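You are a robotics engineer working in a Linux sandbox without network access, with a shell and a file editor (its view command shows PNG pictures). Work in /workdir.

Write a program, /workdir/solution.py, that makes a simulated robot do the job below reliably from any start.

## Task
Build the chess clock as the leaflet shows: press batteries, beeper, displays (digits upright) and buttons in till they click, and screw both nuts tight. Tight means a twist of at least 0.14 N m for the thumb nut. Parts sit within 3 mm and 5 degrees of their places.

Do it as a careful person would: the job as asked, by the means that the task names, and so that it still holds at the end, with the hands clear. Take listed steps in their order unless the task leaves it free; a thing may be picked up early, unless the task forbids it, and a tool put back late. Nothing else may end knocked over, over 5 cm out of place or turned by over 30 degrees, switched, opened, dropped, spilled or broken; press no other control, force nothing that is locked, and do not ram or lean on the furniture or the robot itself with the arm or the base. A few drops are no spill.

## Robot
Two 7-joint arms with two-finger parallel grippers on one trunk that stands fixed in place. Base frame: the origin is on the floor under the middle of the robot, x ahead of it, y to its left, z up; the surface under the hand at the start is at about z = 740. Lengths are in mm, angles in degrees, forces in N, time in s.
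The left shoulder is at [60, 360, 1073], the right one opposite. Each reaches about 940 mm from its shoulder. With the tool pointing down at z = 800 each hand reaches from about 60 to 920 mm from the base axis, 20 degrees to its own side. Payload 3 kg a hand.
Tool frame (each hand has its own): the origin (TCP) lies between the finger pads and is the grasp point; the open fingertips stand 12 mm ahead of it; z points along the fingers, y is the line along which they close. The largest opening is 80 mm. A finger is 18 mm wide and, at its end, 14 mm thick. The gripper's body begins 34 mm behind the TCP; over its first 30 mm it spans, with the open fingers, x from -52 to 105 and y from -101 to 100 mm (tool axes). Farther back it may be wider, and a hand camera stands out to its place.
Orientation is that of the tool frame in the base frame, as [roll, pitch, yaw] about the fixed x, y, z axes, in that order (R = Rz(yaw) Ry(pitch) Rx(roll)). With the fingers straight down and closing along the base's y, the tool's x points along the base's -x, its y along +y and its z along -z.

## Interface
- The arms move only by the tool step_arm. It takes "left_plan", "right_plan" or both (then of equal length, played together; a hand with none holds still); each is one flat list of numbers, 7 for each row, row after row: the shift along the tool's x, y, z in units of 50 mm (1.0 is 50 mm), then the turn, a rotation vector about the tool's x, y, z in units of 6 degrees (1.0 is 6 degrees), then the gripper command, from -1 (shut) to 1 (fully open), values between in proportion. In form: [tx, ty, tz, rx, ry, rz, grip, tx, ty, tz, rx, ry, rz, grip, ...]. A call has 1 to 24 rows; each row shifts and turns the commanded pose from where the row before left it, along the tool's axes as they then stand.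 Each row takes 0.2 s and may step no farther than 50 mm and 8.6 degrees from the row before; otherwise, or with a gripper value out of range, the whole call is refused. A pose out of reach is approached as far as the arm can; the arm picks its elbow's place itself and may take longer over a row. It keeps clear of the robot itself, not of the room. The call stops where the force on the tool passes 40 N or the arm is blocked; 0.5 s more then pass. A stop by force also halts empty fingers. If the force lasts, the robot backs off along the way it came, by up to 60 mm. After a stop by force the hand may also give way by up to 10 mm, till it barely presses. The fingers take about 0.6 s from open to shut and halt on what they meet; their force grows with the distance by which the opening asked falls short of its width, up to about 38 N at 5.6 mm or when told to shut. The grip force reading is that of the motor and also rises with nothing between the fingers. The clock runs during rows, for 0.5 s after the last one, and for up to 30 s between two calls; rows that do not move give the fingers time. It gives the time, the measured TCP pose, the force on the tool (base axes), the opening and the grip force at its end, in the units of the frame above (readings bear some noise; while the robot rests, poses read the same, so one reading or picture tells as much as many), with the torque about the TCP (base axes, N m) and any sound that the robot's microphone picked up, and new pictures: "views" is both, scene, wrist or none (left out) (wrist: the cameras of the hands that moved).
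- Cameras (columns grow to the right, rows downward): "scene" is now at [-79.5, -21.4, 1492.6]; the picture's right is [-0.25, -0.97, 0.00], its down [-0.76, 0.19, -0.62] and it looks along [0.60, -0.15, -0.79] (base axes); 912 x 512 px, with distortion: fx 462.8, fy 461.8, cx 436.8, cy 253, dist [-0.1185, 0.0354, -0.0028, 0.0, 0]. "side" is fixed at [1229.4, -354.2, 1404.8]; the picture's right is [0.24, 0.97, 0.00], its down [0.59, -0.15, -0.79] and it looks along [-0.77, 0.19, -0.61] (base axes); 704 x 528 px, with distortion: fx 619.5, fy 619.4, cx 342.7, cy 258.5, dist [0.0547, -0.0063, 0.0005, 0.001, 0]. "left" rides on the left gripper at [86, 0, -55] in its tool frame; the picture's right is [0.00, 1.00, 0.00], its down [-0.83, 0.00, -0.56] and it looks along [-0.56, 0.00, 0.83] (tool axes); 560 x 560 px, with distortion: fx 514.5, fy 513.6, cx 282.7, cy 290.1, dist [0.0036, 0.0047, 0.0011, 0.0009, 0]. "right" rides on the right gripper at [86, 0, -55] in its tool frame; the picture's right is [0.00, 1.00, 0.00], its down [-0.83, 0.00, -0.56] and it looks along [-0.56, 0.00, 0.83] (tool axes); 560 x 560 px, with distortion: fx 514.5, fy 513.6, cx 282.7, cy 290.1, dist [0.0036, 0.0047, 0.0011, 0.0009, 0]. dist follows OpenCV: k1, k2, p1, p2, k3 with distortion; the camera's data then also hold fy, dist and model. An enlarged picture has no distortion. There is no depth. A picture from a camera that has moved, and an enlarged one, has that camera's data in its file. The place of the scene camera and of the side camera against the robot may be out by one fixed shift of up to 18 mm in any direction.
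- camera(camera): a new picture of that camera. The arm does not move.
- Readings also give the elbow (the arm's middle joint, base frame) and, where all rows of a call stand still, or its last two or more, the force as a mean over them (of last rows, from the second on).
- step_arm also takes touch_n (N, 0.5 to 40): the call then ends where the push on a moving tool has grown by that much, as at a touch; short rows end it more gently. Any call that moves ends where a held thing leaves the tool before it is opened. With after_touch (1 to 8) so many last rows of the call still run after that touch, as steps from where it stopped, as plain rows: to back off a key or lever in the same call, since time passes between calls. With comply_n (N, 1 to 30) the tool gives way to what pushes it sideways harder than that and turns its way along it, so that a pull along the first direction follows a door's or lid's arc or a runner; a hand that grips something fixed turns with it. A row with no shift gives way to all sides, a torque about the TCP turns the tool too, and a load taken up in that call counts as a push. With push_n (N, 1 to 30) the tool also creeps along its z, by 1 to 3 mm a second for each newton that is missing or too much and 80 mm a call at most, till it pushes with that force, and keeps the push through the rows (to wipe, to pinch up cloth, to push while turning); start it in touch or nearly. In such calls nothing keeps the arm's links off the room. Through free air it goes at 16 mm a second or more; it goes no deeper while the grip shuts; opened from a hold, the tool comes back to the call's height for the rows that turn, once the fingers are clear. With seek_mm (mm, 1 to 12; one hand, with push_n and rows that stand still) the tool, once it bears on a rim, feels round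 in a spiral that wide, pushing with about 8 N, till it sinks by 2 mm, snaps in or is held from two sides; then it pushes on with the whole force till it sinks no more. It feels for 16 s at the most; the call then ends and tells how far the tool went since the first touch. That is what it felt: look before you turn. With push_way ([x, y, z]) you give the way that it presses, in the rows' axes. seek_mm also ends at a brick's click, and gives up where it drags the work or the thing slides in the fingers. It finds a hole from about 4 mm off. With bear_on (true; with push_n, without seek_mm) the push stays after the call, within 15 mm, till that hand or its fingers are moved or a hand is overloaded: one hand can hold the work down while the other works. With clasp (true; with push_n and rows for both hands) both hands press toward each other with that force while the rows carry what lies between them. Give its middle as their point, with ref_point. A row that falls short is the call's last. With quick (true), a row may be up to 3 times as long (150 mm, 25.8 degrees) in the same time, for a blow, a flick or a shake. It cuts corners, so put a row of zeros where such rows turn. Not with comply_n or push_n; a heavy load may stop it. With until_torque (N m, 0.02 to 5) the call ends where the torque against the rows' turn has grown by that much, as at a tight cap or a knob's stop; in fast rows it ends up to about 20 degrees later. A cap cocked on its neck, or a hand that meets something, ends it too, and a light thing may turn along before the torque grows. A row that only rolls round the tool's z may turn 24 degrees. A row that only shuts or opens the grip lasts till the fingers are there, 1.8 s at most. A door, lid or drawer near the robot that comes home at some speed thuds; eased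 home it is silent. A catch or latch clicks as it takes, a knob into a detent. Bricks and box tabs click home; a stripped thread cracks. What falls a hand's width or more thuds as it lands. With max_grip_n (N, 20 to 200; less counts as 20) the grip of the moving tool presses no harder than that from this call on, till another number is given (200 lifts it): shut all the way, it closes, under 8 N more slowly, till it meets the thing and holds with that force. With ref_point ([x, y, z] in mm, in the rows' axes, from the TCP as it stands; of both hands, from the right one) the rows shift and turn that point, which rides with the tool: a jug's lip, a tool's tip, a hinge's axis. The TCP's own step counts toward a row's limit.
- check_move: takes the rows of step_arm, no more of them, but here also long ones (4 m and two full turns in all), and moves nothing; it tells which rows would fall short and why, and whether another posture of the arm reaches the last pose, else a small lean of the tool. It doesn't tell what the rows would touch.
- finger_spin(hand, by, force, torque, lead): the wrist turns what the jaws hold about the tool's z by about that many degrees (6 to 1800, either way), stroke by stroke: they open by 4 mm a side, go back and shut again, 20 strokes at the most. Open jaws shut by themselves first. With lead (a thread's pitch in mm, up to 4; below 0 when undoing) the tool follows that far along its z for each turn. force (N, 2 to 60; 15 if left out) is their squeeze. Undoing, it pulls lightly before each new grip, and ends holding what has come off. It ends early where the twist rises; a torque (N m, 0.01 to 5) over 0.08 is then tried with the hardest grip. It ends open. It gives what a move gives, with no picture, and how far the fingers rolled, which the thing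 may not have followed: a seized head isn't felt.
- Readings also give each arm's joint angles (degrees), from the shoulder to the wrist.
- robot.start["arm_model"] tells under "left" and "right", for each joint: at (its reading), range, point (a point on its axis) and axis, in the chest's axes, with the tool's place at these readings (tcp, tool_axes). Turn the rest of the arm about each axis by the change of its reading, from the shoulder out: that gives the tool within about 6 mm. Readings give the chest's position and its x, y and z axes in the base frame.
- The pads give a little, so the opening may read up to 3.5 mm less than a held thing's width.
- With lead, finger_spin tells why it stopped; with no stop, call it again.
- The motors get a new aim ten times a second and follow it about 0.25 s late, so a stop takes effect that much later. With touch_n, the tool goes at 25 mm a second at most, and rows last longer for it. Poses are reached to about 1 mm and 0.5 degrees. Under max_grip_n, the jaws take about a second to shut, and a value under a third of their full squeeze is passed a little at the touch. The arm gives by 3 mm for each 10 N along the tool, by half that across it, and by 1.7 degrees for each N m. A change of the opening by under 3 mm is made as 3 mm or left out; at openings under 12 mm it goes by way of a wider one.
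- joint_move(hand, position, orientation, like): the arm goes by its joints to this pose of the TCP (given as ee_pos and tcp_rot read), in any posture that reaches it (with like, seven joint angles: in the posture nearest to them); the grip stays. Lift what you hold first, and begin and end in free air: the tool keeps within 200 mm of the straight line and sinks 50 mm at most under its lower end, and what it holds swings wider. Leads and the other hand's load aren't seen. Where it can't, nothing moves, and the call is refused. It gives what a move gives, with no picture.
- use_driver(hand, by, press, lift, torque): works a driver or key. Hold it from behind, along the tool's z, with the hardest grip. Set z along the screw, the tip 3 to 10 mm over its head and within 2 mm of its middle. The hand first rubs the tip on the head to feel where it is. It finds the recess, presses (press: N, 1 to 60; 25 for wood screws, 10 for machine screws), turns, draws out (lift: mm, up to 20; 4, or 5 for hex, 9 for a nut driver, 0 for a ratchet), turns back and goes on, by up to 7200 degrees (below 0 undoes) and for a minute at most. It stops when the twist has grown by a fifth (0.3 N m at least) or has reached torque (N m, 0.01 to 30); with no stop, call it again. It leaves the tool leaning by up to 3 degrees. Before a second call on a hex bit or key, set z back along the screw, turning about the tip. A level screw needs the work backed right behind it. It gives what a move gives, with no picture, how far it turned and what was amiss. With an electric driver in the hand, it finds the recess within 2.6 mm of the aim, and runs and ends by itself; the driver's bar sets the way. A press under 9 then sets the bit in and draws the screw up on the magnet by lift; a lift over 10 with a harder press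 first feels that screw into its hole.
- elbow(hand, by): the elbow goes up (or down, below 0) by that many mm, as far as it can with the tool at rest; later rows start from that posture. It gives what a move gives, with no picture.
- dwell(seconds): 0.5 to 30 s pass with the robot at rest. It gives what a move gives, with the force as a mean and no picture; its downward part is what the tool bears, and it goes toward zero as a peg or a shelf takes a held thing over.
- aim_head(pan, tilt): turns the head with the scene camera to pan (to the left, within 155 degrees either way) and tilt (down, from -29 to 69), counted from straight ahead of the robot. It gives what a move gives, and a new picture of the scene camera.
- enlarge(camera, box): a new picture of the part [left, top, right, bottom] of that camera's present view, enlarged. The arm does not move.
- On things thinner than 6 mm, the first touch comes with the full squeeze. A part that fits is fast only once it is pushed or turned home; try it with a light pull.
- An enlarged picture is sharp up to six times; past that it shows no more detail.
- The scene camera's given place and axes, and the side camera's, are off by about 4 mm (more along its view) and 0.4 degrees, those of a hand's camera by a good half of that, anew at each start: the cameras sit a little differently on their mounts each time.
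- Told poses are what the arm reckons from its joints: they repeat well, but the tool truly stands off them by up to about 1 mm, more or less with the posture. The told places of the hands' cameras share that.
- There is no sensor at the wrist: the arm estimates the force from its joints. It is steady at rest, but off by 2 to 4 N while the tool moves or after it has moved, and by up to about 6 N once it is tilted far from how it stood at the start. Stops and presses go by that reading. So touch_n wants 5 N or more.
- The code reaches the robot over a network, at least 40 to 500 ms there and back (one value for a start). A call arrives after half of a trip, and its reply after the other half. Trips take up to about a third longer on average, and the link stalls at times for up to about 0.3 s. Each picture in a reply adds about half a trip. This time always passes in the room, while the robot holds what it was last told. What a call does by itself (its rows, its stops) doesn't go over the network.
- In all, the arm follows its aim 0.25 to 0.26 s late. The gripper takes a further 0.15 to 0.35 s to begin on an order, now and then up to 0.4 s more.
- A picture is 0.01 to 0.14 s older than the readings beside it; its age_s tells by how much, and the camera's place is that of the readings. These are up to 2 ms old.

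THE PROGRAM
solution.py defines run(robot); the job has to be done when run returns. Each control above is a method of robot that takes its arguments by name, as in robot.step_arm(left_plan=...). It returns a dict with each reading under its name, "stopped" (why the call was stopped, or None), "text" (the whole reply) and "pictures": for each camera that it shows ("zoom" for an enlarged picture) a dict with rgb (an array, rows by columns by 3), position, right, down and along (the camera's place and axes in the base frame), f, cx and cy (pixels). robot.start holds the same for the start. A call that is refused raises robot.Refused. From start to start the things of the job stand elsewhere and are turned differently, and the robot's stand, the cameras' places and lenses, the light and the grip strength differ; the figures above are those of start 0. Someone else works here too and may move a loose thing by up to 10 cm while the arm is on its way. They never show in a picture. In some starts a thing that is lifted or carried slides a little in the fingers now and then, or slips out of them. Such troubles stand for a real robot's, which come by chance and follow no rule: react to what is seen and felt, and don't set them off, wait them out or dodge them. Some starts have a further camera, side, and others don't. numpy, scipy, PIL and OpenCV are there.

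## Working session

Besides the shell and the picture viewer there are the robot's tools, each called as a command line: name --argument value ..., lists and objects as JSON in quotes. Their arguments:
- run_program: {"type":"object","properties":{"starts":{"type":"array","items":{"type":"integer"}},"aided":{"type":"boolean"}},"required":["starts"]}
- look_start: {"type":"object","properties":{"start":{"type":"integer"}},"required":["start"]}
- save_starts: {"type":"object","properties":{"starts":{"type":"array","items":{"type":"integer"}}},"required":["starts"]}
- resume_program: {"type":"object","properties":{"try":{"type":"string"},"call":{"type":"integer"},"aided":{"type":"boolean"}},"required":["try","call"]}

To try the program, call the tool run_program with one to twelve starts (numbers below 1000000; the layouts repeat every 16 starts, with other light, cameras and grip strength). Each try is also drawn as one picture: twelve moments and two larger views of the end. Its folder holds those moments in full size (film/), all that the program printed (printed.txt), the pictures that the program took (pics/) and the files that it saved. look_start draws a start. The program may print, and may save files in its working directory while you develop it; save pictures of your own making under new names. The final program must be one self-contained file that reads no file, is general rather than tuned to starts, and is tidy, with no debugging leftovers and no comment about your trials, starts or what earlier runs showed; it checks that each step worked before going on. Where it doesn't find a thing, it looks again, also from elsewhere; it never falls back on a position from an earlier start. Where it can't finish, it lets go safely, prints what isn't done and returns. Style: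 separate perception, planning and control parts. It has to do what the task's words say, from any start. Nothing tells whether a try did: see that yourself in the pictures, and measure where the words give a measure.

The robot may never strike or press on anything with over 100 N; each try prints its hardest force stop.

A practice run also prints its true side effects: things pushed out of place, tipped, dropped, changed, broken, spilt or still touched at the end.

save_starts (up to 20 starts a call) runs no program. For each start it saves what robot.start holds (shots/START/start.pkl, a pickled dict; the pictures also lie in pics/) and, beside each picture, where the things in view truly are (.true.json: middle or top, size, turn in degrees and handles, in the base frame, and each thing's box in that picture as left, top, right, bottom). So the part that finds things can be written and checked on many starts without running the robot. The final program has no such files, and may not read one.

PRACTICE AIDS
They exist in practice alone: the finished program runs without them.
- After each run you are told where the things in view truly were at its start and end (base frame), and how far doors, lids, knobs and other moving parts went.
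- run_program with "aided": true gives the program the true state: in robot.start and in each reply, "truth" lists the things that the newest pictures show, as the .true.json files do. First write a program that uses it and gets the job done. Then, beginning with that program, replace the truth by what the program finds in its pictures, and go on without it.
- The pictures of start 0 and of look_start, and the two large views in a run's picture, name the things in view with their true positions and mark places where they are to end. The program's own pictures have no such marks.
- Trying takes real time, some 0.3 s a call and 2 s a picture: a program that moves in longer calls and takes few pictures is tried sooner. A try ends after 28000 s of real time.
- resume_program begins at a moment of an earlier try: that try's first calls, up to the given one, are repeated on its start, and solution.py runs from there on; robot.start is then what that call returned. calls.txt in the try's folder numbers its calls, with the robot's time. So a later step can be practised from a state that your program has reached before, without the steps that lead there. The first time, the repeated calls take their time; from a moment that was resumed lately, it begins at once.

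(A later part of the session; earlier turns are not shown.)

```bash
cd /workdir && cat src/60_control.py src/62_inspector.py
```

```text
# ======================================================================================
# Control: the arms and their cameras
# ======================================================================================


class Setback(Exception):
    """A step did not work out; it may be tried again."""


class Link:
    """Calls the robot and keeps its newest readings."""

    def __init__(self, robot):
        self.robot = robot
        self.readings = dict(robot.start)
        self.clicks = 0                     # how many have been heard

    def call(self, name, **arguments):
        try:
            reply = getattr(self.robot, name)(**arguments)
        except self.robot.Refused as refusal:
            raise Setback(f"{name} was refused: {refusal}") from None
        self.readings.update(reply)
        self.clicks += any(sound in str(reply.get("heard")) for sound in ("snap", "click"))
        return reply


class Arm:
    """One arm with its gripper and its camera."""

    ROW_SHIFT, ROW_TURN, CALL_ROWS = 45.0, 8.0, 24
    CAMERA = Pose([86, 0, -55], turn([0, -34.22, 0]) @ turn([0, 0, 90]))      # in the tool frame, as built

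    def __init__(self, link, name):
        self.link, self.name = link, name
        start = link.readings
        chest = Pose(start["chest position"], np.array(start["chest axes"], float).T)
        self.kinematics = Kinematics(start["arm_model"][name], chest)
        self.side = 1.0 if name == "left" else -1.0
        self.drift = np.zeros(3)            # from the told TCP to the one that goes with the camera's told place
        self.aim = self.pose                # the commanded pose, from which rows are counted
        self.opening = min(self.width, 80.0)
        self.lens = View(start["pictures"][name])
        self.correction, self.calibrated, self.palette = Pose(), False, None
        self.load = None

    def reading(self, what):
        return self.link.readings[f"{self.name}_{what}"]

    @property
    def pose(self):
        rot = Rotation.from_euler("xyz", self.reading("tcp_rot"), degrees=True).as_matrix()
        return Pose(self.reading("ee_pos") + self.drift, rot)

    @property
    def joints(self):
        return np.array(self.reading("joint angles"), float)

    @property
    def width(self):
        return float(self.reading("grip_width"))

    @property
    def force(self):
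        return np.array(self.reading("contact_force"), float)

    @property
    def lag(self):
        """How far the tool is from its aim, in mm and degrees together."""
        return float(np.linalg.norm(self.aim.offset_from(self.pose)))

    @property
    def mount(self):
        """The camera's pose in the tool frame."""
        return self.CAMERA @ self.correction

    def command(self, name, aim, **arguments):
        """A call that is to take the tool to the aim; returns why it was stopped, if it was."""
        stopped = self.link.call(name, **arguments)["stopped"] or ""
        self.aim = self.pose if stopped or aim is None else aim
        if "left the tool" in stopped:
            self.load = None
        return stopped

    def expect(self, stopped, reason=None):
        """Any stop is a setback, but for one with that reason; tells whether there was one."""
        if stopped and not (reason and reason in stopped):
            raise Setback(f"the {self.name} arm was stopped: {stopped}")
        return bool(stopped)

    def play(self, poses, **options):
        """Sends one row for each pose; returns why they were stopped, if they were."""
        for first in range(0, len(poses), self.CALL_ROWS):
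            part, plan = poses[first:first + self.CALL_ROWS], []
            for last, pose in zip([self.aim, *part], part):
                step = last.inverse() @ pose
                plan += [float(value) for value in (*step.p / 50, *turn_of(step.R) / 6, self.opening / 40 - 1)]
            stopped = self.command("step_arm", part[-1], **{f"{self.name}_plan": plan}, **options)
            if stopped:
                return stopped
        return ""

    def rows_along(self, poses, shift=ROW_SHIFT):
        """Poses one row apart that lead from the present aim through the given ones."""
        rows, last = [], self.aim
        for pose in poses:
            step = pose.offset_from(last)
            count = int(max(np.linalg.norm(step[:3]) / shift, np.linalg.norm(step[3:]) / self.ROW_TURN)) + 1
            rows += [last.towards(pose, (index + 1) / count) for index in range(count)]
            last = pose
        return rows

    def move(self, *poses, shift=ROW_SHIFT, leeway=7.0):
        """Straight moves through free air; the aim is then drawn towards where the tool is."""
        self.expect(self.play(self.rows_along(poses, shift)))
        lag = self.lag
        self.aim = self.aim.towards(self.pose, 0.6 if lag < 7 else 1.0)
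        if lag > leeway:
            raise Setback(f"the {self.name} arm fell short of its aim")

    def glide(self, pose, way):
        """Comes to a pose slowly and along a direction, which leaves the least error in the joints."""
        self.move(pose.shifted(-12 * way), shift=15)
        self.move(pose.shifted(-5 * way), shift=1.2)
        self.move(pose, shift=1.0)

    def feel(self, shift, force, pace=2.0):
        """Moves by that shift, or till the push has grown by that force; tells whether it has."""
        start, way = self.aim, unit(shift)
        touched = self.expect(self.play(self.rows_along([start.shifted(shift)], pace), touch_n=force), "row's line")
        if touched:
            self.aim = start.shifted(way * ((self.pose.p - start.p) @ way))
        return touched

    def height_over(self, pose):
        return float(self.pose.p[2] - pose.p[2])

    def swing(self, pose, joints):
        """A move by the joints into the given posture."""
        angles = Rotation.from_matrix(pose.R).as_euler("xyz", degrees=True)
        self.expect(self.command("joint_move", pose, hand=self.name, position=(pose.p - self.drift).tolist(),
                                 orientation=angles.tolist(), like=joints.tolist()))

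    def set_opening(self, opening):
        self.opening = float(np.clip(opening, 0, 80))
        self.play([self.aim])

    def screens(self, pose):
        """What hides things from the hand camera."""
        held = [(self.load.kind.shape, pose @ self.load.pose)] if self.load else []
        return [(fingers_shape(round(self.width)), pose), *held]

    def preview(self, pose):
        """The hand camera's view, but for its picture, with the tool at that pose."""
        self.lens.camera, self.lens.screens = pose @ self.mount, self.screens(pose)
        return self.lens

    def photograph(self, points=None, margin=0.0):
        """A picture of the hand camera, enlarged to the given points and margin (mm) round them."""
        box = None if points is None else zoom_box(self.preview(self.pose), np.atleast_2d(points), margin)
        if box is None:
            picture = self.link.call("camera", camera=self.name)["pictures"][self.name]
        else:
            picture = self.link.call("enlarge", camera=self.name, box=box)["pictures"]["zoom"]
        view = View(picture, self.correction, self.palette)
        change = (view.told @ self.CAMERA.inverse()).p - self.pose.p
        self.drift, self.aim = self.drift + change, self.aim.shifted(change)
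        view.screens, self.palette = self.screens(self.pose), view.palette
        return view


def zoom_box(view, points, margin):
    """A box of the view's own proportions round the points; None if it is nearly the whole view."""
    pixels = view.project(points)
    spare = margin * view.scale(points.mean(0))
    low = np.clip(pixels.min(0) - spare, 0, view.size)
    high = np.clip(pixels.max(0) + spare, 0, view.size)
    share = max(((high - low) / view.size).max(), 1 / 5)
    if share > 0.88:
        return None
    half = view.size * share / 2
    middle = np.clip((low + high) / 2, half, view.size - half)
    return [int(round(v)) for v in (*(middle - half), *(middle + half))]


class Crew:
    """Both arms, moved so that they keep clear of each other and of what is on the table."""

    def __init__(self, link):
        self.link = link
        self.arms = [Arm(link, name) for name in ("left", "right")]
        self.world = World(self.arms)

    def planner(self, lenient=False):
        return Planner(self.world, self.arms, lenient)

    def travel(self, arm, goal, alone=True, leeway=7.0):
        """Takes the hand up, across and down to a pose; the other arm makes way first.

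        A load is carried slowly, and swung into another posture only if the arm is in a strait.
        """
        if alone:
            self.park(self.planner().other(arm))
        joints = arm.kinematics.posture(goal)
        if joints is None:
            raise Setback(f"the {arm.name} arm cannot reach its goal")
        *way, above, goal = self.planner().route(arm, goal, joints)
        shift = 20 if arm.load else arm.ROW_SHIFT
        arm.move(*way, shift=shift, leeway=np.inf)
        high = way[-1].lifted(50)
        wanted = arm.kinematics.settle(high, joints)
        if wanted is not None and (arm.lag > 5 or np.abs(arm.joints - wanted).max() > (70 if arm.load else 30)):
            arm.aim = arm.pose
            arm.move(arm.pose.lifted(50), leeway=np.inf)
            arm.swing(high, wanted)
        arm.move(above, goal, shift=shift, leeway=leeway)

    def bring_over(self, point, opening, height):
        """Brings a hand, fingers down, to a height over a point in the clock; returns its arm."""
        choice = self.planner().upright_at(point, opening, self.world.clock.pose.yaw)
        if choice is None:
            raise Setback("neither hand can get at the clock")
        choice.arm.opening = opening
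        self.travel(choice.arm, choice.pose.lifted(height))
        return choice.arm

    def park(self, *arms):
        for arm in arms:
            rest = Pose([430, arm.side * 550 - 50, TABLE_Z + 260], tool_axes(0))
            if np.linalg.norm(rest.offset_from(arm.pose)) > 10:
                self.travel(arm, rest, alone=False, leeway=50)


class Inspector:
    """Takes the cameras to where they are needed and keeps the world up to date."""

    HEAD_AIM = {"pan": -6, "tilt": 47}
    WORK_AREA = np.array(list(itertools.product((330, 1000), (-740, 620), [TABLE_Z])))
    STANCES = [(0, 25, 300), (0, 0, 200), (-75, 0, 220), (75, 0, 220), (-40, 20, 220), (40, 20, 220), (0, 38, 200)]
    LEAST_SUPPORT = 0.2

    def __init__(self, crew):
        self.crew, self.link, self.world = crew, crew.link, crew.world
        self.head_correction = Pose()

    def head_views(self):
        """A wide picture of the scene camera, and a close one of the table made of enlarged parts."""
        self.crew.park(*self.crew.arms)
        wide = View(self.link.call("aim_head", **self.HEAD_AIM)["pictures"]["scene"], self.head_correction)
        pixels = wide.project(self.WORK_AREA).clip(0, wide.size)
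        low, high, size = pixels.min(0), pixels.max(0), np.round(wide.size * 0.28)
        starts = [np.linspace(a, b - step, int((b - a) / (step - 12)) + 1) for a, b, step in zip(low, high, size)]
        boxes = [np.r_[corner, corner + size].astype(int).tolist() for corner in map(np.round, itertools.product(*starts))]
        tiles = [self.link.call("enlarge", camera="scene", box=box)["pictures"]["zoom"] for box in boxes]
        return wide, View(stitched(tiles), self.head_correction, wide.palette)

    def survey(self):
        """Finds everything anew; returns the scene camera's views."""
        views = self.head_views()
        self.world.survey(*views)
        self.search(self.world.clock.kind)
        return views

    def search(self, kind):
        """Goes over the table with the hand cameras till a thing of that kind is known."""
        points = [np.array([x, y, TABLE_Z]) for y in (0, 220, 440, -220, -440) for x in (480, 740)]
        if self.world.clock.pose:
            points.insert(0, self.world.clock.centre)
        while not self.world.of_kind(kind):
            if not points:
                raise Setback(f"no {kind.name} is to be seen")
            vantage = self.crew.planner().vantage(points.pop(0))
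            if vantage:
                vantage.arm.opening = 80
                self.crew.travel(vantage.arm, vantage.pose, leeway=np.inf)
                self.world.discover(vantage.arm.photograph())

    def begin(self):
        """Finds everything, and with it the errors of the scene camera and of one hand's camera."""
        world = self.world
        wide, close = self.survey()
        seen = world.clock.pose
        self.calibrate_hand(self.crew.planner().nearest_arm(seen.p))
        shift = world.clock.pose.p - seen.p
        close.camera = close.camera.shifted(shift)
        targets = [(CASE.shape, world.clock.pose, [0.2, 0.2, 0.2, 0.05, 0.05, 0.05])]
        targets += [(thing.kind.shape, thing.pose.shifted(shift), [10, 10, 0.3, 0.1, 0.1, 3])
                    for thing in world.of_kind(COVER, *TRAYS)]
        correction, _ = calibrate([close], targets, 12)
        if np.linalg.norm(correction.p) > 35:
            raise Setback("the cameras do not agree on where the case is")
        self.head_correction = correction
        for view in (wide, close):
            view.camera = view.told @ correction
        world.survey(wide, close)

    def calibrate_hand(self, arm):
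        """Finds the hand camera's error from pictures of the case from many sides."""
        clock, views = self.world.clock, []
        for yaw, lean, distance in self.STANCES:
            outward = clock.centre - arm.kinematics.shoulder
            pose = viewing_pose(arm, clock.centre, heading(outward) + yaw, lean, distance)
            poses = (pose.shifted(-back * level(heading(outward))) for back in (0, 30, 60))
            pose = next((pose for pose in poses if self.crew.planner().stance(arm, pose, 80) < 12), None)
            if pose:
                self.crew.travel(arm, pose, leeway=np.inf)
                views.append(arm.photograph())
                if len(views) == 1:
                    self.resight(views[0], clock, 40)
        if len(views) < 3:
            raise Setback(f"the {arm.name} hand cannot get a good look at the case")
        target = clock.kind.shape, grounded(CASE, clock.pose), [10, 10, 0.05, 0.03, 0.03, 10]
        correction, (pose,) = calibrate(views, [target], 3)
        if min(edge_support([view], clock.kind.shape, pose) for view in views) < 0.3:
            raise Setback("the pictures of the case do not agree")
        arm.correction, arm.calibrated, clock.pose, clock.doubt = correction, True, pose, 0.5

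    def resight(self, view, thing, reach):
        sighting = self.world.sight(view, thing, reach)
        if sighting is None:
            raise Setback(f"the {thing.kind.name} is not where it was")
        thing.pose = sighting.pose

    def pictures(self, arm, poses, points, margin):
        views = []
        for pose in poses:
            arm.move(pose, leeway=np.inf)
            views.append(arm.photograph(points, margin))
        return views

    def confirm(self, views, kind, pose, failure):
        if edge_support(views, kind.shape, pose) < self.LEAST_SUPPORT:
            raise Setback(f"the {kind.name} {failure}")
        return pose

    def look_over(self, arm, thing):
        """Finds a thing and its neighbours anew from some way off, and measures it from two sides."""
        world = self.world
        view = arm.photograph(thing.outline, 70)
        self.resight(view, thing, 12 + 0.05 * thing.kind.span)
        for other in world.others(thing, *world.of_kind(LEAFLET)):
            if other.distance(thing.centre)[0] < 70 and view.shows(other.pose(other.kind.shape.points)).mean() > 0.25:
                sighting = world.sight(view, other, 0)
                if sighting:
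                    other.pose, other.doubt = sighting.pose, 0.5
        world.discover(view)
        views = self.pictures(arm, self.crew.planner().both_sides(arm, arm.aim), thing.outline, 10)
        thing.pose = self.confirm(views, thing.kind, world.measured(views, thing), "is not where it was")
        thing.doubt = 0.5

    def look_closely(self, arm, thing):
        """Measures a thing once more, from just above it."""
        views = [arm.photograph(thing.outline, 8)]
        pose = refine(views, thing.kind.shape, thing.pose, [1, 1, 0.25, 0.2, 0.2, 1])
        thing.pose = self.confirm(views, thing.kind, pose, "is not where it was")

    def check_load(self, arm):
        """Measures how a thing sits in the fingers."""
        load = arm.load
        view = arm.photograph((arm.pose @ load.pose)(load.kind.shape.corners), 8)
        view.camera, view.screens = arm.mount, arm.screens(Pose())[:1]
        pose, slid = held_pose(view, load.kind.shape, load.gripped)
        self.confirm([view], load.kind, pose, "does not sit in the fingers as it did")
        load.pose = rolled(load.kind, pose, Z_AXIS, X_AXIS)
        if slid:
            load.gripped = load.pose

    def look_across(self, taker, giver):
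        """The pose of the giver's load as the taker's camera sees it."""
        kind, believed = giver.load.kind, giver.pose @ giver.load.pose
        sides = [taker.aim.shifted(taker.aim.R[:, 1] * shift) for shift in (35, -35, 0)]
        views = [view.screened(giver.screens(giver.pose)[:1])
                 for view in self.pictures(taker, sides, believed(kind.shape.corners), 10)]
        pose = refine(views, kind.shape, believed, [1.5, 1.5, 1.5, 0.7, 0.7, 0.7])
        return self.confirm(views, kind, pose, f"does not show in the {giver.name} hand")

    def find_clock(self, arm, earlier=()):
        """Measures the clock in a new picture and the earlier ones; returns them all."""
        clock = self.world.clock
        views = [*earlier, arm.photograph(clock.outline, 15)]
        clock.pose = self.confirm(views, clock.kind, self.world.tracked(views), "is not where it was")
        return views

    def check_seat(self, slot):
        """Looks from two sides whether a part that was let go of sits in its place."""
        clock = self.world.clock
        arm = self.crew.bring_over(clock.pose(slot.top + 85 * Z_AXIS), 80, 0)
        views = self.pictures(arm, self.crew.planner().both_sides(arm, arm.aim), clock.outline, 15)
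        clock.pose = self.confirm(views, clock.kind, self.world.tracked(views), "is not where it was")
        return self.world.sits(views, slot)
```

```bash
cd /workdir && cat src/64_handler.py src/36_world.py; cat dev/sum.sh dev/n.sh dev/mk.sh
```

```text
class Handler:
    """Picks things up, passes them from hand to hand and sets them down."""

    def __init__(self, crew, inspector):
        self.crew, self.inspector, self.world = crew, inspector, crew.world

    def look_from(self, pick, backs):
        pose = self.crew.planner().lookout(pick.arm, pick.tool, backs)
        if pose is None:
            raise Setback(f"there is no room to look at the {pick.thing.kind.name}")
        self.crew.travel(pick.arm, pose)

    def pick_up(self, things, slot=None):
        """Lifts the handiest of the things, with a grasp chosen at close sight; returns the arm."""
        planner = self.crew.planner(lenient=True)
        pick = cheapest(planner.pick(thing, slot) for thing in things)
        if pick is None:
            raise Setback(f"the {things[0].kind.name} is out of reach")
        arm, thing = pick.arm, pick.thing
        try:
            arm.opening = 80
            self.look_from(pick, (150, 120, 90))
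            self.inspector.look_over(arm, thing)
            pick = self.crew.planner().pick(thing, slot, [arm]) or self.hemmed_in(arm, thing)
            self.look_from(pick, (65, 80, 100))
            self.inspector.look_closely(arm, thing)
            tool = rolled(thing.kind, thing.pose, -Z_AXIS, X_AXIS) @ pick.grasp.pose
            arm.opening = pick.opening
            self.reach_in(arm, tool, 22)
            self.grip(arm, thing, pick.grasp, tool)
        except Setback:
            self.world.mishaps.append(pick)
            raise
        self.world.things.remove(thing)
        arm.move(arm.aim.advanced(-30), shift=10)
        return arm

    def hemmed_in(self, arm, thing):
        """Gives a pick up; from the second time on, it first draws the thing out with the fingertips."""
        planner = self.crew.planner(lenient=True)
        top = np.r_[thing.centre[:2], thing.outline[:, 2].max() + FINGERTIP + 12]
        over = planner.upright_at(top, 0, thing.pose.yaw, [arm])
        if over and self.world.mishaps_at(thing):
            arm.opening = 0
            self.crew.travel(arm, over.pose)
            if arm.feel(-18 * Z_AXIS, 5):
                arm.play(arm.rows_along([arm.aim.shifted(planner.way_out(arm, thing))], 3), push_n=4)
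            arm.move(arm.pose.lifted(30), shift=10)
        raise Setback(f"there is no room for the fingers round the {thing.kind.name}")

    def reach_in(self, arm, tool, depth):
        """Brings the open fingers round a thing, giving way if they meet anything."""
        arm.glide(tool.advanced(-depth), tool.R[:, 2])
        if arm.feel(tool.R[:, 2] * depth, 9, 5) and np.linalg.norm(arm.pose.p - tool.p) > 1.5:
            arm.move(arm.pose.advanced(-depth - 10), shift=10)
            raise Setback(f"the {arm.name} fingers met something")

    def grip(self, arm, thing, grasp, tool):
        """Shuts the fingers; the pads square the thing, but what the tool is off along them remains."""
        arm.set_opening(0)
        if not -3.6 < arm.width - grasp.width < 1.5:
            width = arm.width
            arm.set_opening(max(width, grasp.width) + 5)
            arm.move(arm.aim.advanced(-40), shift=10)
            raise Setback(f"the fingers closed to {width:.1f} mm on the {thing.kind.name}")
        error = (tool.inverse() @ arm.pose).offset_from(Pose()) * [1, 0, 1, 0, 1, 0]
        arm.load = Load(thing, (grasp.pose @ Pose().nudged(error)).inverse(), grasp.width)

    def release(self, arm, spare=4.0):
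        """Opens the fingers and draws them off."""
        arm.set_opening((arm.load or arm).width + spare)
        arm.load = None
        arm.move(arm.aim.advanced(-25), shift=6, leeway=np.inf)

    def hand_over(self, giver):
        """Passes a part to the other hand, which takes it by its upper end."""
        planner, load = self.crew.planner(), giver.load
        taker, meeting = planner.other(giver), planner.meeting(giver)
        if meeting is None:
            raise Setback("there is no room for the hands to meet")
        self.crew.travel(giver, meeting.tool)
        self.inspector.check_load(giver)
        taking = planner.taking(load)
        if taking is None:
            raise Setback(f"the {load.kind.name} has slid in the fingers")
        taker.opening = 80
        self.crew.travel(taker, (giver.pose @ taking.tool).advanced(-70), alone=False)
        tool = self.inspector.look_across(taker, giver) @ (load.pose.inverse() @ taking.tool)
        taker.opening = taking.grasp.width + 8
        self.reach_in(taker, tool, 14)
        self.grip(taker, load.thing, taking.grasp, tool)
        self.release(giver, 8)
        giver.move(giver.aim.advanced(-50))
        return taker

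    def set_down(self, arm, poses):
        """Puts the load down at the first of these poses that the hand can get to."""
        load, planner = arm.load, self.crew.planner()
        pose = next((pose for pose in poses if planner.stance(arm, load.tool_for(pose).lifted(3), load.width + 6) < 25), None)
        if pose is None:
            raise Setback(f"there is no room to put the {load.kind.name} down")
        self.crew.travel(arm, load.tool_for(pose).lifted(60))
        with contextlib.suppress(Setback):
            self.inspector.check_load(arm)
        tool = load.tool_for(pose)
        arm.move(tool.lifted(35), shift=12)
        for _ in range(2):
            if arm.height_over(tool) > 1.5:
                arm.feel(-(arm.height_over(tool) + 3) * Z_AXIS, 6, 3)
        load.thing.pose, load.thing.doubt = pose, 2.0
        self.world.things.append(load.thing)
        self.release(arm, 6)

    def put_aside(self, arm, kept_free=()):
        load = arm.load
        rest = min(load.kind.rests, key=lambda rest: load.tool_for(rest).R[2, 2] + rest.p[2] / 1000)
        self.set_down(arm, FloorPlan(self.world, self.crew.arms).spots(arm, load.thing, rest, kept_free))


class Thing:
    """Something on the table; doubt is how far (mm) its pose may be out."""

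    def __init__(self, kind, pose, doubt=2.0):
        self.kind, self.pose, self.doubt = kind, pose, doubt

    @property
    def centre(self):
        return self.pose(self.kind.middle)

    @property
    def outline(self):
        return self.pose(self.kind.shape.corners)

    @property
    def screen(self):
        return self.kind.shape, self.pose

    def distance(self, points):
        return self.kind.shape.distance(self.pose.inverse()(np.atleast_2d(points)))

    def heights(self, points):
        """How far over the table its top is at each point's place; zero beside it."""
        inverse, down = self.pose.inverse(), -self.pose.R[2:]
        drops = [self.kind.shape.entries(inverse([x, y, TABLE_Z + 100]), down).min() for x, y, _ in points]
        return np.maximum(100 - np.array(drops), 0)


class World:
    """What is known of the table: its outline, the things on it and how far the clock is built."""

    LEAST_SCORE = 0.5

    def __init__(self, hands):
        self.hands = hands
        self.outline = None
        self.things = []
        self.clock = Thing(CASE, None)      # its kind grows with each part that goes in
        self.seated = {}                    # slot: the part's pose in the case's frame
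        self.mishaps = []                   # the picks that have failed

    def of_kind(self, *kinds):
        return [thing for thing in self.things if thing.kind in kinds]

    def others(self, *skipped):
        return [thing for thing in self.things if thing not in skipped]

    def unseen(self, kind):
        """How many things of a kind are neither known on the table, nor held, nor in the clock."""
        held = {hand.load.thing for hand in self.hands if hand.load}
        return kind.count - sum(known.kind is kind for known in [*self.things, *held, *self.seated])

    def mishaps_at(self, thing):
        return [pick for pick in self.mishaps
                if pick.thing.kind is thing.kind and np.linalg.norm(pick.thing.centre - thing.centre) < 10]

    def parts_within(self, pose, margin):
        """The loose parts that reach into the case's outline at that pose, widened by the margin."""
        def intrudes(thing):
            points = pose.inverse()(thing.pose(thing.kind.shape.probes))
            return (np.abs(points[:, :2]) < CASE.shape.bounds[1][:2] + margin).all(1).any()

        return list(filter(intrudes, self.of_kind(*PARTS)))

    def assembly(self, slots, shape):
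        """The shape with the parts of these slots added, in the case's frame."""
        for slot in slots:
            shape.include(slot.kind.shape, self.seated[slot])
        return shape

    def seat(self, slot, pose):
        """Takes a part into the clock's shape, or with no pose out of it again."""
        self.seated[slot] = pose
        if pose is None:
            del self.seated[slot]
        self.clock.kind = Kind("clock", self.assembly(self.seated, case_shape())) if self.seated else CASE

    def floors(self, view, pixel, skipped=None):
        """The heights of the table, trays and large parts on which a thing at this pixel may lie."""
        levels = np.arange(0.0, 60.0, 4.0)
        points = np.array([view.at_height(pixel, TABLE_Z + height + 10) for height in levels])
        trays, parts = np.zeros((2, len(levels)))
        for thing in self.others(skipped):
            if thing.kind in TRAYS:
                trays = np.maximum(trays, np.minimum(thing.heights(points), TRAY_HEIGHT))
            elif thing.kind.large and thing.kind is not LEAFLET:
                parts = np.maximum(parts, thing.heights(points))
        raised = parts[(parts > 0) & (np.abs(parts - levels) < 4)]
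        return TABLE_Z + np.unique(np.r_[trays[:4], raised].round())

    def find_table(self, view):
        colours = ColourMap(view, 3.0)
        blue = (colours.shares[..., COLOURS.index("table")] > 0.5).astype(np.uint8)
        _, labels, stats, _ = cv2.connectedComponentsWithStats(
            cv2.morphologyEx(blue, cv2.MORPH_OPEN, np.ones((3, 3), np.uint8)))
        points = view.at_height(colours.pixels[labels == 1 + stats[1:, 4].argmax()], TABLE_Z)
        self.outline = cv2.convexHull(points[:, :2].astype(np.float32))[:, 0]

    def table_map(self, view, pitch, known=()):
        """A colour map of the table alone, without the view's screens and the known things."""
        colours = ColourMap(view, pitch)
        points = view.at_height(colours.pixels, TABLE_Z + 5)
        for a, b in zip(self.outline, np.roll(self.outline, -1, axis=0)):
            colours.open &= (points[..., :2] - a) @ [a[1] - b[1], b[0] - a[0]] >= 0
        for shape, pose in view.screens:
            colours.strike(shape, pose, margin=5)
        for thing in known:
            strike_thing(colours, thing)
        return colours

    def find_leaflet(self, view):
        blobs = self.table_map(view, 3.0).blobs(["white"], 12000)
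        sightings = [best_near(view, LEAFLET, pixel, TABLE_Z, 220, range(-132, -47, 6)) for pixel, _ in blobs]
        return best_of(sightings, 1, 0.4)

    def find(self, colours, kind):
        """Adds the unseen things of a kind that show in what the colour map leaves open."""
        sightings, view = [], colours.view
        least_area = 0.06 * kind.span ** 2 / (1 + 2 * (kind is ROCKER))
        for pixel, size in colours.blobs([kind.shape.colour], least_area) if self.unseen(kind) > 0 else ():
            reach = max(0.3 * kind.span, min(size / 2, kind.span) - 0.2 * kind.span)
            sightings += [best_near(view, kind, pixel, floor, reach) for floor in self.floors(view, pixel)]
        for found in best_of(sightings, self.unseen(kind), self.LEAST_SCORE - 0.1 * kind.large):
            thing = self.clock if kind is self.clock.kind else Thing(kind, found.pose)
            thing.pose, thing.doubt = found.pose, 2.0
            self.things.append(thing)
            strike_thing(colours, thing)

    def survey(self, wide, close):
        """Finds everything anew in a wide and a close picture of the whole table."""
        self.find_table(wide)
        self.things = [Thing(LEAFLET, found.pose, 8.0) for found in self.find_leaflet(wide)]
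        colours = self.table_map(close, 1.3, self.things)
        for kind in [*TRAYS, self.clock.kind]:
            self.find(colours, kind)
        if self.clock.pose and self.unseen(self.clock.kind) > 0:
            self.things.append(self.clock)  # hidden for now, as under a part that fell on it
        for kind in PARTS:
            self.find(colours, kind)

    def discover(self, view):
        """Adds the things that have been unseen so far and show in this view."""
        kinds = [kind for kind in (self.clock.kind, *PARTS) if self.unseen(kind) > 0]
        colours = self.table_map(view, 1.3, self.things) if kinds else None
        for kind in kinds:
            self.find(colours, kind)

    def sight(self, view, thing, reach):
        """The thing's best sighting near where it is believed to be, if that is good enough."""
        pixel = view.project(thing.centre)
        rivals = [settled(view, thing.kind, thing.pose)]
        if reach:
            rivals += [best_near(view, thing.kind, pixel, floor, reach) for floor in self.floors(view, pixel, thing)]
        return next(iter(best_of(rivals, 1, self.LEAST_SCORE - 0.1)), None)

    def measured(self, views, thing):
        """A thing's pose from several views: flat on its floor, unless they speak against it."""
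        kind, shape = thing.kind, thing.kind.shape
        rough = fit(views, shape, thing.pose, [8, 8, 8, ASKEW, ASKEW, 10], stages_for(kind))
        free = best_refined(views, shape, [thing.pose, rough], [2, 2, 2, 1 + kind.sway, 1 + kind.sway, 3])
        free = right_way_round(views, kind, free)
        flat = refine(views, shape, grounded(kind, free), [1.5, 1.5, 0.4, 0.05, 0.05, 2])
        return flat if edge_support(views, shape, flat) > 0.93 * edge_support(views, shape, free) else free

    def tracked(self, views):
        """The clock's pose, which may have been pushed or turned a little since it was last seen."""
        kind, pose, spread = self.clock.kind, self.clock.pose, [2, 2, 0.4, 0.05, 0.05, 2]
        rough = fit(views, kind.shape, pose, resting_spread(kind, kind.sway), stages_for(kind))
        pose = best_refined(views, kind.shape, [grounded(CASE, pose), grounded(CASE, rough)], spread)
        if edge_support(views, kind.shape, pose) < 0.45:
            found = best_near(views[0], kind, views[0].project(self.clock.centre), TABLE_Z, 50)
            if found:
                return best_refined(views, kind.shape, [pose, grounded(CASE, found.pose)], spread)
        return pose

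    def sits(self, views, slot):
        """Whether the part that counts as seated is in its place, or in its guides just over it."""
        shape, place = slot.kind.shape, self.clock.pose @ self.seated[slot]
        rest = self.assembly([other for other in self.seated if other is not slot], case_shape())
        views = [view.screened([(rest, self.clock.pose)]) for view in views]
        guesses = [place.lifted(share * slot.catch) for share in (0, 0.5, 1)]
        pose = best_refined(views, shape, guesses, [1, 1, 1.5, 1.5, 1.5, 1])
        offset = pose.offset_from(place)
        return (edge_support(views, shape, pose) > 0.3 and np.linalg.norm(offset[:2]) < 2.2 and offset[2] < slot.catch
                and (slot.kind.round or np.linalg.norm(offset[3:]) < 3))

    def guided_frame(self, views, base):
        """The case's frame, shifted by as much as the part of that kind sits off its place."""
        if base is CASE:
            return self.clock.pose
        guides = self.assembly([slot for slot in self.seated if base in (slot.kind, slot.base)], Shape("red", 2.0))
        views = [view.screened([(CASE.shape, self.clock.pose)]) for view in views]
        return refine(views, guides, self.clock.pose, [0.6, 0.6, 0.3, 0.1, 0.1, 0.4])


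def grounded(kind, pose):
    """The nearest pose in which a thing lies flat on the table or on a tray."""
    rest = min(kind.rests, key=lambda rest: abs(rest.tilt - pose.tilt) + abs(rest.p[2] + TABLE_Z - pose.p[2]) / 10)
    floor = TABLE_Z + TRAY_HEIGHT * (pose.p[2] - rest.p[2] > TABLE_Z + TRAY_HEIGHT / 2)
    axis = 2 if 1 < rest.tilt < 179 else 0
    return flat_pose([*pose.p[:2], floor], heading(pose.R[:, axis]) - heading(rest.R[:, axis])) @ rest


def best_refined(views, shape, guesses, spread):
    poses = [refine(views, shape, guess, spread) for guess in guesses]
    return max(poses, key=lambda pose: edge_support(views, shape, pose))


def right_way_round(views, kind, pose):
    """Of a pose and its twin, the one that the thing's marks speak for."""
    def evidence(pose):
        if kind is BUTTON:
            return groove_depth(views, pose)
        return np.mean([mark_support(view, kind.shape, pose) for view in views])

    if kind.twin is None:
        return pose
    return max((refine(views, kind.shape, rival, [1, 1, 1, 1, 1, 2]) for rival in (pose, pose @ kind.twin)), key=evidence)


def groove_depth(views, pose):
    """How much darker than its surroundings the line is where a button's groove should be."""
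    depths = []
    for view in views:
        facing = heading(pose.inverse()(view.camera.p))
        band = [[6.5 * level(facing + angle) + (GROOVE_Z + z) * Z_AXIS for angle in range(-40, 41, 8)]
                for z in np.arange(-2.5, 2.55, 0.1)]
        profile = tints(sample(view.smooth, view.project(pose(band))))[..., 2].mean(1)
        depths.append(((profile[:-12] + profile[12:]) / 2 - profile[6:-6]).max())
    return float(np.mean(depths))


def held_pose(view, shape, gripped):
    """A thing's pose in the fingers, from a view in the tool frame, and whether it has slid there."""
    firm = refine([view], shape, gripped, [0.8, 0.4, 0.4, 0.3, 0.8, 0.3])
    slid = best_refined([view], shape, [gripped.lifted(sag) for sag in (-4, 0, 4)], [2.5, 0.4, 2.5, 0.3, 5, 0.3])
    if edge_support([view], shape, slid) > 1.15 * edge_support([view], shape, firm) + 0.03:
        return slid, True
    return firm, False


def strike_thing(colours, thing):
    if thing.kind is LEAFLET:
        colours.strike(*thing.screen, margin=6)
    else:
        colours.strike(*thing.screen, ("wood", "red", "green") if thing.kind.large else ())


def best_of(sightings, count, least):
    """The best so many of the sightings that are good enough and lie apart."""
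    kept = []
    for sighting in sorted(filter(None, sightings), key=lambda sighting: -sighting.score):
        apart = all(np.linalg.norm(sighting.centre - other.centre) > 11 for other in kept)
        if sighting.score >= least and apart:
            kept.append(sighting)
    return kept[:count]


#!/bin/bash
# compact summary of the newest run: sum.sh RUN
for d in /workdir/runs/$1_*; do echo "## $(basename $d) calls $(grep -o '^\[[0-9]*' $d/notes.txt | tail -1 | tr -d '[')"; awk '/ == /{s=$3" "$4} /SB |SLID|BAD|DOWN|SEARCH|discovered|unseen \[\(|Error|Not done|thud|crack|line [0-9]/{print "  " s ": " substr($0,1,'${2:-150}')}' $d/notes.txt; done
#!/bin/bash
# n.sh RUN START a b [width]
awk -v a=$3 -v b=$4 -F'[][]' '/^\[/{if($2>=a&&$2<=b)print}' /workdir/runs/$1_start$2/notes.txt | cut -c1-${5:-120}
#!/bin/bash
# usage: mk.sh extra.py  -> solution.py = src + extra
cd /workdir; cat src/*.py "$@" > solution.py
```

```bash
cd /workdir && cat dev/debug.py; dev/n.sh 031 3 860 1010 220
```

```text
# ---- dev layer
import pickle, base64, os, time, traceback
DBG={'n':0,'calls':0}
def note(*a): print(f"[{DBG['calls']}]",*a,flush=True)
def overlay(views,shape,pose,tag):
    ims=[]
    for view in views:
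        im=np.clip(view.rgb[...,::-1]*(170/max(np.percentile(view.rgb,97),60)),0,255).astype('u1').copy()
        for u in Edges(view,shape,pose).pixels: cv2.circle(im,(int(u[0]*16),int(u[1]*16)),14,(255,255,0),-1,cv2.LINE_AA,4)
        ims.append(im)
    DBG['n']+=1; cv2.imwrite(f"o{DBG['calls']:04d}_{tag.replace(' ','_')}.jpg",np.hstack(ims))
def dump(tag,**k):
    for key,v in k.items():
        if key=='views': k[key]=[dict(rgb=w.rgb,focal=w.focal,centre=w.centre,camera=(w.camera.p,w.camera.R),told=(w.told.p,w.told.R),cast=w.palette.cast,screens=[(shape_name(s),P.p,P.R) for s,P in w.screens]) for w in v]
        elif isinstance(v,Pose): k[key]=(v.p,v.R)
    pickle.dump(k,open(f"d{DBG['calls']:04d}_{tag.replace(' ','_')}.pkl",'wb'))
def shape_name(s):
    for k in [CASE,*PARTS,*TRAYS]:
        if k.shape is s: return k.name
    return round(2*s.boxes[0,:,1].mean().__abs__()-14) if len(s.boxes)==6 else 'clock'
def wrap_method(cls,name):
    def deco(f):
        old=getattr(cls,name); setattr(cls,name,lambda self,*a,**k:f(old,self,*a,**k))
    return deco
def r1(v): return np.round(np.asarray(v,float),1).tolist()
def logcall(name,k,r):
    if DBG.get('replay'): return
    if isinstance(r,dict): r={**r,'pictures':{c:{**p,'rgb':cv2.imencode('.png',p['rgb'])[1] if DBG.get('full') else None} for c,p in (r.get('pictures') or {}).items()}}
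    with open('log.pkl','ab') as f: pickle.dump((DBG['calls'],name,k,r),f)
@wrap_method(Link,'__init__')
def _(old,self,robot):
    old(self,robot); logcall('start',{},robot.start)
    if 'STATE' in globals():
        pic=dict(rgb=np.random.randint(90,110,(560,560,3)).astype('u1'),f=514.,cx=280.,cy=280.,position=[0,0,0],right=[1,0,0],down=[0,1,0],along=[0,0,1])
        self.readings['pictures']={'left':pic,'right':pic}
@wrap_method(Link,'call')
def _(old,self,name,**k):
    try: r=old(self,name,**k)
    except Setback as e: DBG['calls']+=1; logcall(name,k,str(e)); raise
    DBG['calls']+=1; logcall(name,k,r)
    if r.get('heard') or (r['stopped'] and "row's line" not in r['stopped']): note('   !',name,r.get('heard',''),(r['stopped'] or '')[:110])
    if name=='finger_spin': note(r[k['hand']+'_ee_pos'],'   ',[l[:150] for l in r['text'].split('\n') if not l.startswith(('left','right','chest','head p','time_s','heard'))])
    return r
@wrap_method(Inspector,'calibrate_hand')
def _(old,self,arm):
    old(self,arm); note('calib',arm.name,r1(arm.correction.offset_from(Pose())),self.world.clock.pose)
@wrap_method(World,'measured')
def _(old,self,views,thing):
    P=old(self,views,thing); overlay(views,thing.kind.shape,P,'m_'+thing.kind.name); dump('m',views=views,kind=thing.kind.name,pose=P,before=thing.pose)
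    note(' measured',thing.kind.name,r1(P(thing.kind.middle)),'tilt%.1f'%P.tilt,'d',r1(P(thing.kind.middle)-thing.centre),'sup',[round(edge_support([v],thing.kind.shape,P),2) for v in views]); return P
@wrap_method(World,'tracked')
def _(old,self,views):
    P=old(self,views); k=self.clock.kind; overlay(views,k.shape,P,'t'); note(' clock',r1(P.offset_from(self.clock.pose)[[0,1,2,5]]),'sup',[round(edge_support([v],k.shape,P),2) for v in views]); return P
_held=held_pose
def held_pose(view,shape,believed):
    P,slid=_held(view,shape,believed); n=shape_name(shape); overlay([view],shape,P,'h_'+n); dump('h',views=[view],kind=n,pose=P,before=believed)
    note(' held',n,r1(P.offset_from(believed)),'sup%.2f'%edge_support([view],shape,P),'SLID' if slid else ''); return P,slid
@wrap_method(Inspector,'confirm')
def _(old,self,views,kind,pose,failure):
    DBG['last']=(views,kind,pose); DBG['sup']=edge_support(views,kind.shape,pose)
    if DBG['sup']<self.LEAST_SUPPORT: overlay(views,kind.shape,pose,'FAIL'); dump('fail',views=views,kind=kind.name,pose=pose)
    return old(self,views,kind,pose,failure)
@wrap_method(Inspector,'look_closely')
def _(old,self,arm,thing):
    b=thing.pose; old(self,arm,thing); note(' close',r1(thing.pose.offset_from(b)),'sup%.2f'%DBG['sup']); overlay(DBG['last'][0],thing.kind.shape,thing.pose,'c')
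@wrap_method(Inspector,'look_across')
def _(old,self,taker,giver):
    P=old(self,taker,giver); note(' across',r1(P.offset_from(giver.pose@giver.load.pose)),'sup%.2f'%DBG['sup']); overlay(DBG['last'][0],giver.load.kind.shape,P,'x'); return P
_best_refined=best_refined
def best_refined(views,shape,guesses,spread):
    P=_best_refined(views,shape,guesses,spread); DBG['br']=(views,P); return P
@wrap_method(World,'sits')
def _(old,self,views,slot):
    ok=old(self,views,slot); V,P=DBG['br']; note(' seat',slot.name,r1(P.offset_from(self.clock.pose@self.seated[slot])),'sup%.2f'%edge_support(V,slot.kind.shape,P),'' if ok else 'BAD')
    if not ok: overlay(V,slot.kind.shape,P,'BADSEAT')
    return ok
@wrap_method(World,'survey')
def _(old,self,wide,close):
    old(self,wide,close); miss=[(k.name,self.unseen(k)) for k in [LEAFLET,*TRAYS,*PARTS] if self.unseen(k)]; note(' survey unseen',miss)
    im=np.clip(close.rgb[...,::-1]*(190/max(np.percentile(close.rgb,97),60)),0,255).astype('u1').copy()
    for t in self.things:
        for u in Edges(close,t.kind.shape,t.pose).pixels: cv2.circle(im,(int(u[0]*16),int(u[1]*16)),14,(255,255,0),-1,cv2.LINE_AA,4)
    cv2.imwrite(f"o{DBG['calls']:04d}_survey.jpg",im); dump('survey',views=[wide,close],seated=[(s.name,P.p,P.R) for s,P in self.seated.items()])
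@wrap_method(World,'discover')
def _(old,self,view):
    n=len(self.things); old(self,view)
    for t in self.things[n:]: note(' discovered',t.kind.name,r1(t.centre),round(t.pose.tilt))
@wrap_method(Inspector,'resight')
def _(old,self,view,thing,reach):
    try: old(self,view,thing,reach)
    except Setback: overlay([view],thing.kind.shape,thing.pose,'LOST'); dump('lost',views=[view],kind=thing.kind.name,pose=thing.pose); raise
@wrap_method(Inspector,'search')
def _(old,self,kind):
    if not self.world.of_kind(kind): note(' SEARCH',kind.name)
    old(self,kind)
@wrap_method(Handler,'set_down')
def _(old,self,arm,poses):
    DBG['ref']=None; t=arm.load.thing; old(self,arm,poses); note(' DOWN',t.kind.name,arm.name,t.pose)
@wrap_method(Handler,'hand_over')
def _(old,self,arm):
    note(' handover'); return old(self,arm)
@wrap_method(Handler,'grip')
def _(old,self,arm,thing,grasp,tool):
    old(self,arm,thing,grasp,tool); note(' grip',arm.name,thing.kind.name,arm.width,'at',r1(arm.load.pose.p),'err',r1((tool.inverse()@arm.pose).offset_from(Pose())))
@wrap_method(Arm,'swing')
def _(old,self,pose,joints):
    note(' swing',r1(self.joints),r1(joints)); old(self,pose,joints)
def save_state(job,tag):
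    W=job.world; pk=lambda P:(P.p,P.R)
    S=dict(calls=DBG['calls'],outline=W.outline,things=[('clock' if t is W.clock else t.kind.name,pk(t.pose),t.doubt) for t in W.things],seated=[(s.name,pk(P)) for s,P in W.seated.items()],head=pk(job.inspector.head_correction),
      arms=[dict(cor=pk(a.correction),cast=a.palette.cast,opening=a.opening,aim=pk(a.aim),drift=a.drift,lens=(a.lens.focal,a.lens.centre),kin=a.kinematics.__dict__|dict(efforts={},tool=pk(a.kinematics.tool)),load=a.load and (a.load.kind.name,pk(a.load.pose),a.load.width)) for a in job.crew.arms])
    pickle.dump(S,open(f"s{DBG['calls']:04d}_{tag.replace(' ','_')}.pkl",'wb'))
def load_state(job,S):
    W=job.world; K={k.name:k for k in [CASE,LEAFLET,*TRAYS,*PARTS]}; DBG['calls']=S['calls']; W.outline=S['outline']; job.inspector.head_correction=Pose(*S['head'])
    for n,P in S['seated']: W.seat(next(s for s in SLOTS if s.name==n),Pose(*P))
    for n,P,d in S['things']:
        t=W.clock if n=='clock' else Thing(K[n],None); t.pose,t.doubt=Pose(*P),d; W.things.append(t)
    for a,s in zip(job.crew.arms,S['arms']):
        a.calibrated=True; a.correction=Pose(*s['cor']); a.palette=Palette.__new__(Palette); a.palette.cast=s['cast']; a.opening=s['opening']; a.aim=Pose(*s['aim']); a.drift=s['drift']; a.lens.focal,a.lens.centre=s['lens']
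        a.kinematics.__dict__.update(s['kin']|dict(tool=Pose(*s['kin']['tool'])))
        if s['load']: a.load=Load(Thing(K[s['load'][0]],Pose()),Pose(*s['load'][1]),s['load'][2])
import sys as _sys, builtins as _b
def quiet(f):
    """All prints go to notes.txt; only the last lines are echoed."""
    def g(robot):
        if DBG.get('replay'): return f(robot)
        out=_sys.stdout; _sys.stdout=open('notes.txt','w')
        try: f(robot)
        except Exception: traceback.print_exc(file=_sys.stdout)
        finally: _sys.stdout.close(); _sys.stdout=out; print(''.join(l[:160]+'\n' for l in open('notes.txt').read().split('\n')[-2:-1]))
    return g
@wrap_method(Fitter,'lower')
def _(old,self,arm,slot,tool,frame):
    DBG['ref']=(tool,frame); save_state(DBG['job'],'above '+slot.name); note(' frame',r1(frame.offset_from(self.world.clock.pose))); old(self,arm,slot,tool,frame)
@wrap_method(Arm,'feel')
def _(old,self,shift,force,pace=2.0):
    t=old(self,shift,force,pace)
    if DBG.get('ref') and self.load: tool,frame=DBG['ref']; note('  feel',force,t,r1(frame.R.T@(self.pose.p-tool.p)),'F',r1(self.force),'w',self.width)
    return t
@wrap_method(Job,'__init__')
def _(old,self,robot):
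    old(self,robot); DBG['job']=self
    if 'STATE' in globals(): load_state(self,STATE)
@wrap_method(Job,'install')
def _(old,self,slot):
    note('==',slot.name); old(self,slot); DBG['ref']=None; save_state(self,slot.name)
@wrap_method(Handler,'look_from')
def _(old,self,pick,backs):
    DBG['ref']=None
    if backs[0]>100: note(' pick',pick.thing.kind.name,pick.arm.name,round(pick.cost),r1(pick.thing.centre))
    return old(self,pick,backs)
@wrap_method(Job,'steps')
def _(old,self):
    skip=[s.name for s in SLOTS[:FIRST]]
    for i,(name,action,needed) in enumerate(old(self)):
        if 'STATE' in globals() and (i<3 or any(s.name in name for s in self.world.seated)): continue
        if any(n in name for n in skip): continue
        yield name,action,needed
        if i==2: save_state(self,'begun')
        if name==globals().get('LAST'): return
@wrap_method(Setback,'__init__')
def _(old,self,*a):
    old(self,*a); note(' SB',str(a[0])[:150])
run=quiet(run)
[864]  clock [0.0, -1.1, 0.3, -0.1] sup [0.33, 0.47]
[864]  seat right nut [-0.5, -0.9, 2.5, -0.4, -0.2, -0.0] sup0.61 
[867]  clock [-0.7, 0.0, -0.1, 0.0] sup [0.54]
[872] [579.8, -77.9, 800.6]     ['fingers rolled: 1080.0', 'strokes: 7']
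[876]  clock [-1.0, -1.9, -0.5, -0.0] sup [0.52]
[881] [577.6, -76.5, 803.0]     ['fingers rolled: 351.0', 'strokes: 8']
[885]  clock [0.1, 0.0, 0.2, -0.5] sup [0.59]
[890]    ! finger_spin  the twist at the wrist rose to the torque asked for
[890] [579.0, -77.3, 802.2]     ['fingers rolled: 40.0', 'strokes: 2', 'stopped: the twist at the wrist rose to the torque asked for']
[894]  clock [0.2, 0.0, 0.4, 0.2] sup [0.59]
[905]  clock [-0.1, 0.2, -0.3, 0.1] sup [0.6]
[913]  SB the right nut does not get tight
[923]  survey unseen []
[926]  clock [-1.0, 0.5, 0.6, -0.4] sup [0.59]
[931]    ! finger_spin  the twist at the wrist rose to the torque asked for
[931] [579.7, -77.0, 802.9]     ['fingers rolled: 256.0', 'strokes: 6', 'stopped: the twist at the wrist rose to the torque asked for']
[935]  clock [0.3, -0.1, 0.0, 0.1] sup [0.58]
[946]  clock [-0.1, 0.1, -0.0, -0.0] sup [0.57]
[954]  SB the right nut does not get tight
[964]  survey unseen []
[967]  clock [-0.8, 0.6, 0.7, -0.4] sup [0.57]
[972]    ! finger_spin  the twist at the wrist rose to the torque asked for
[972] [579.4, -77.1, 802.4]     ['fingers rolled: 412.0', 'strokes: 6', 'stopped: the twist at the wrist rose to the torque asked for']
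[976]  clock [-0.0, -0.3, -0.1, -0.0] sup [0.59]
[987]  clock [0.0, -0.0, 0.0, 0.1] sup [0.59]
[993]    ! step_arm  stopped in row 9 (right hand): the torque grew by the amount asked; the commanded pose is now the measured one
[995] == white plunger
[995]  pick white plunger right 3 [476.0, -237.5, 758.5]
[1002]  measured white plunger [474.1, -236.5, 759.4] tilt0.0 d [-0.4, -0.1, 0.9] sup [0.9, 0.85]
[1005]  close [0.3, -0.0, -0.2, 0.0, 0.0, 0.0] sup0.79
[1010]  grip right white plunger 20.8 at [-0.8, 0.0, 38.3] err [0.7, -0.8, -0.3, -0.1, 0.1, 0.0]
```

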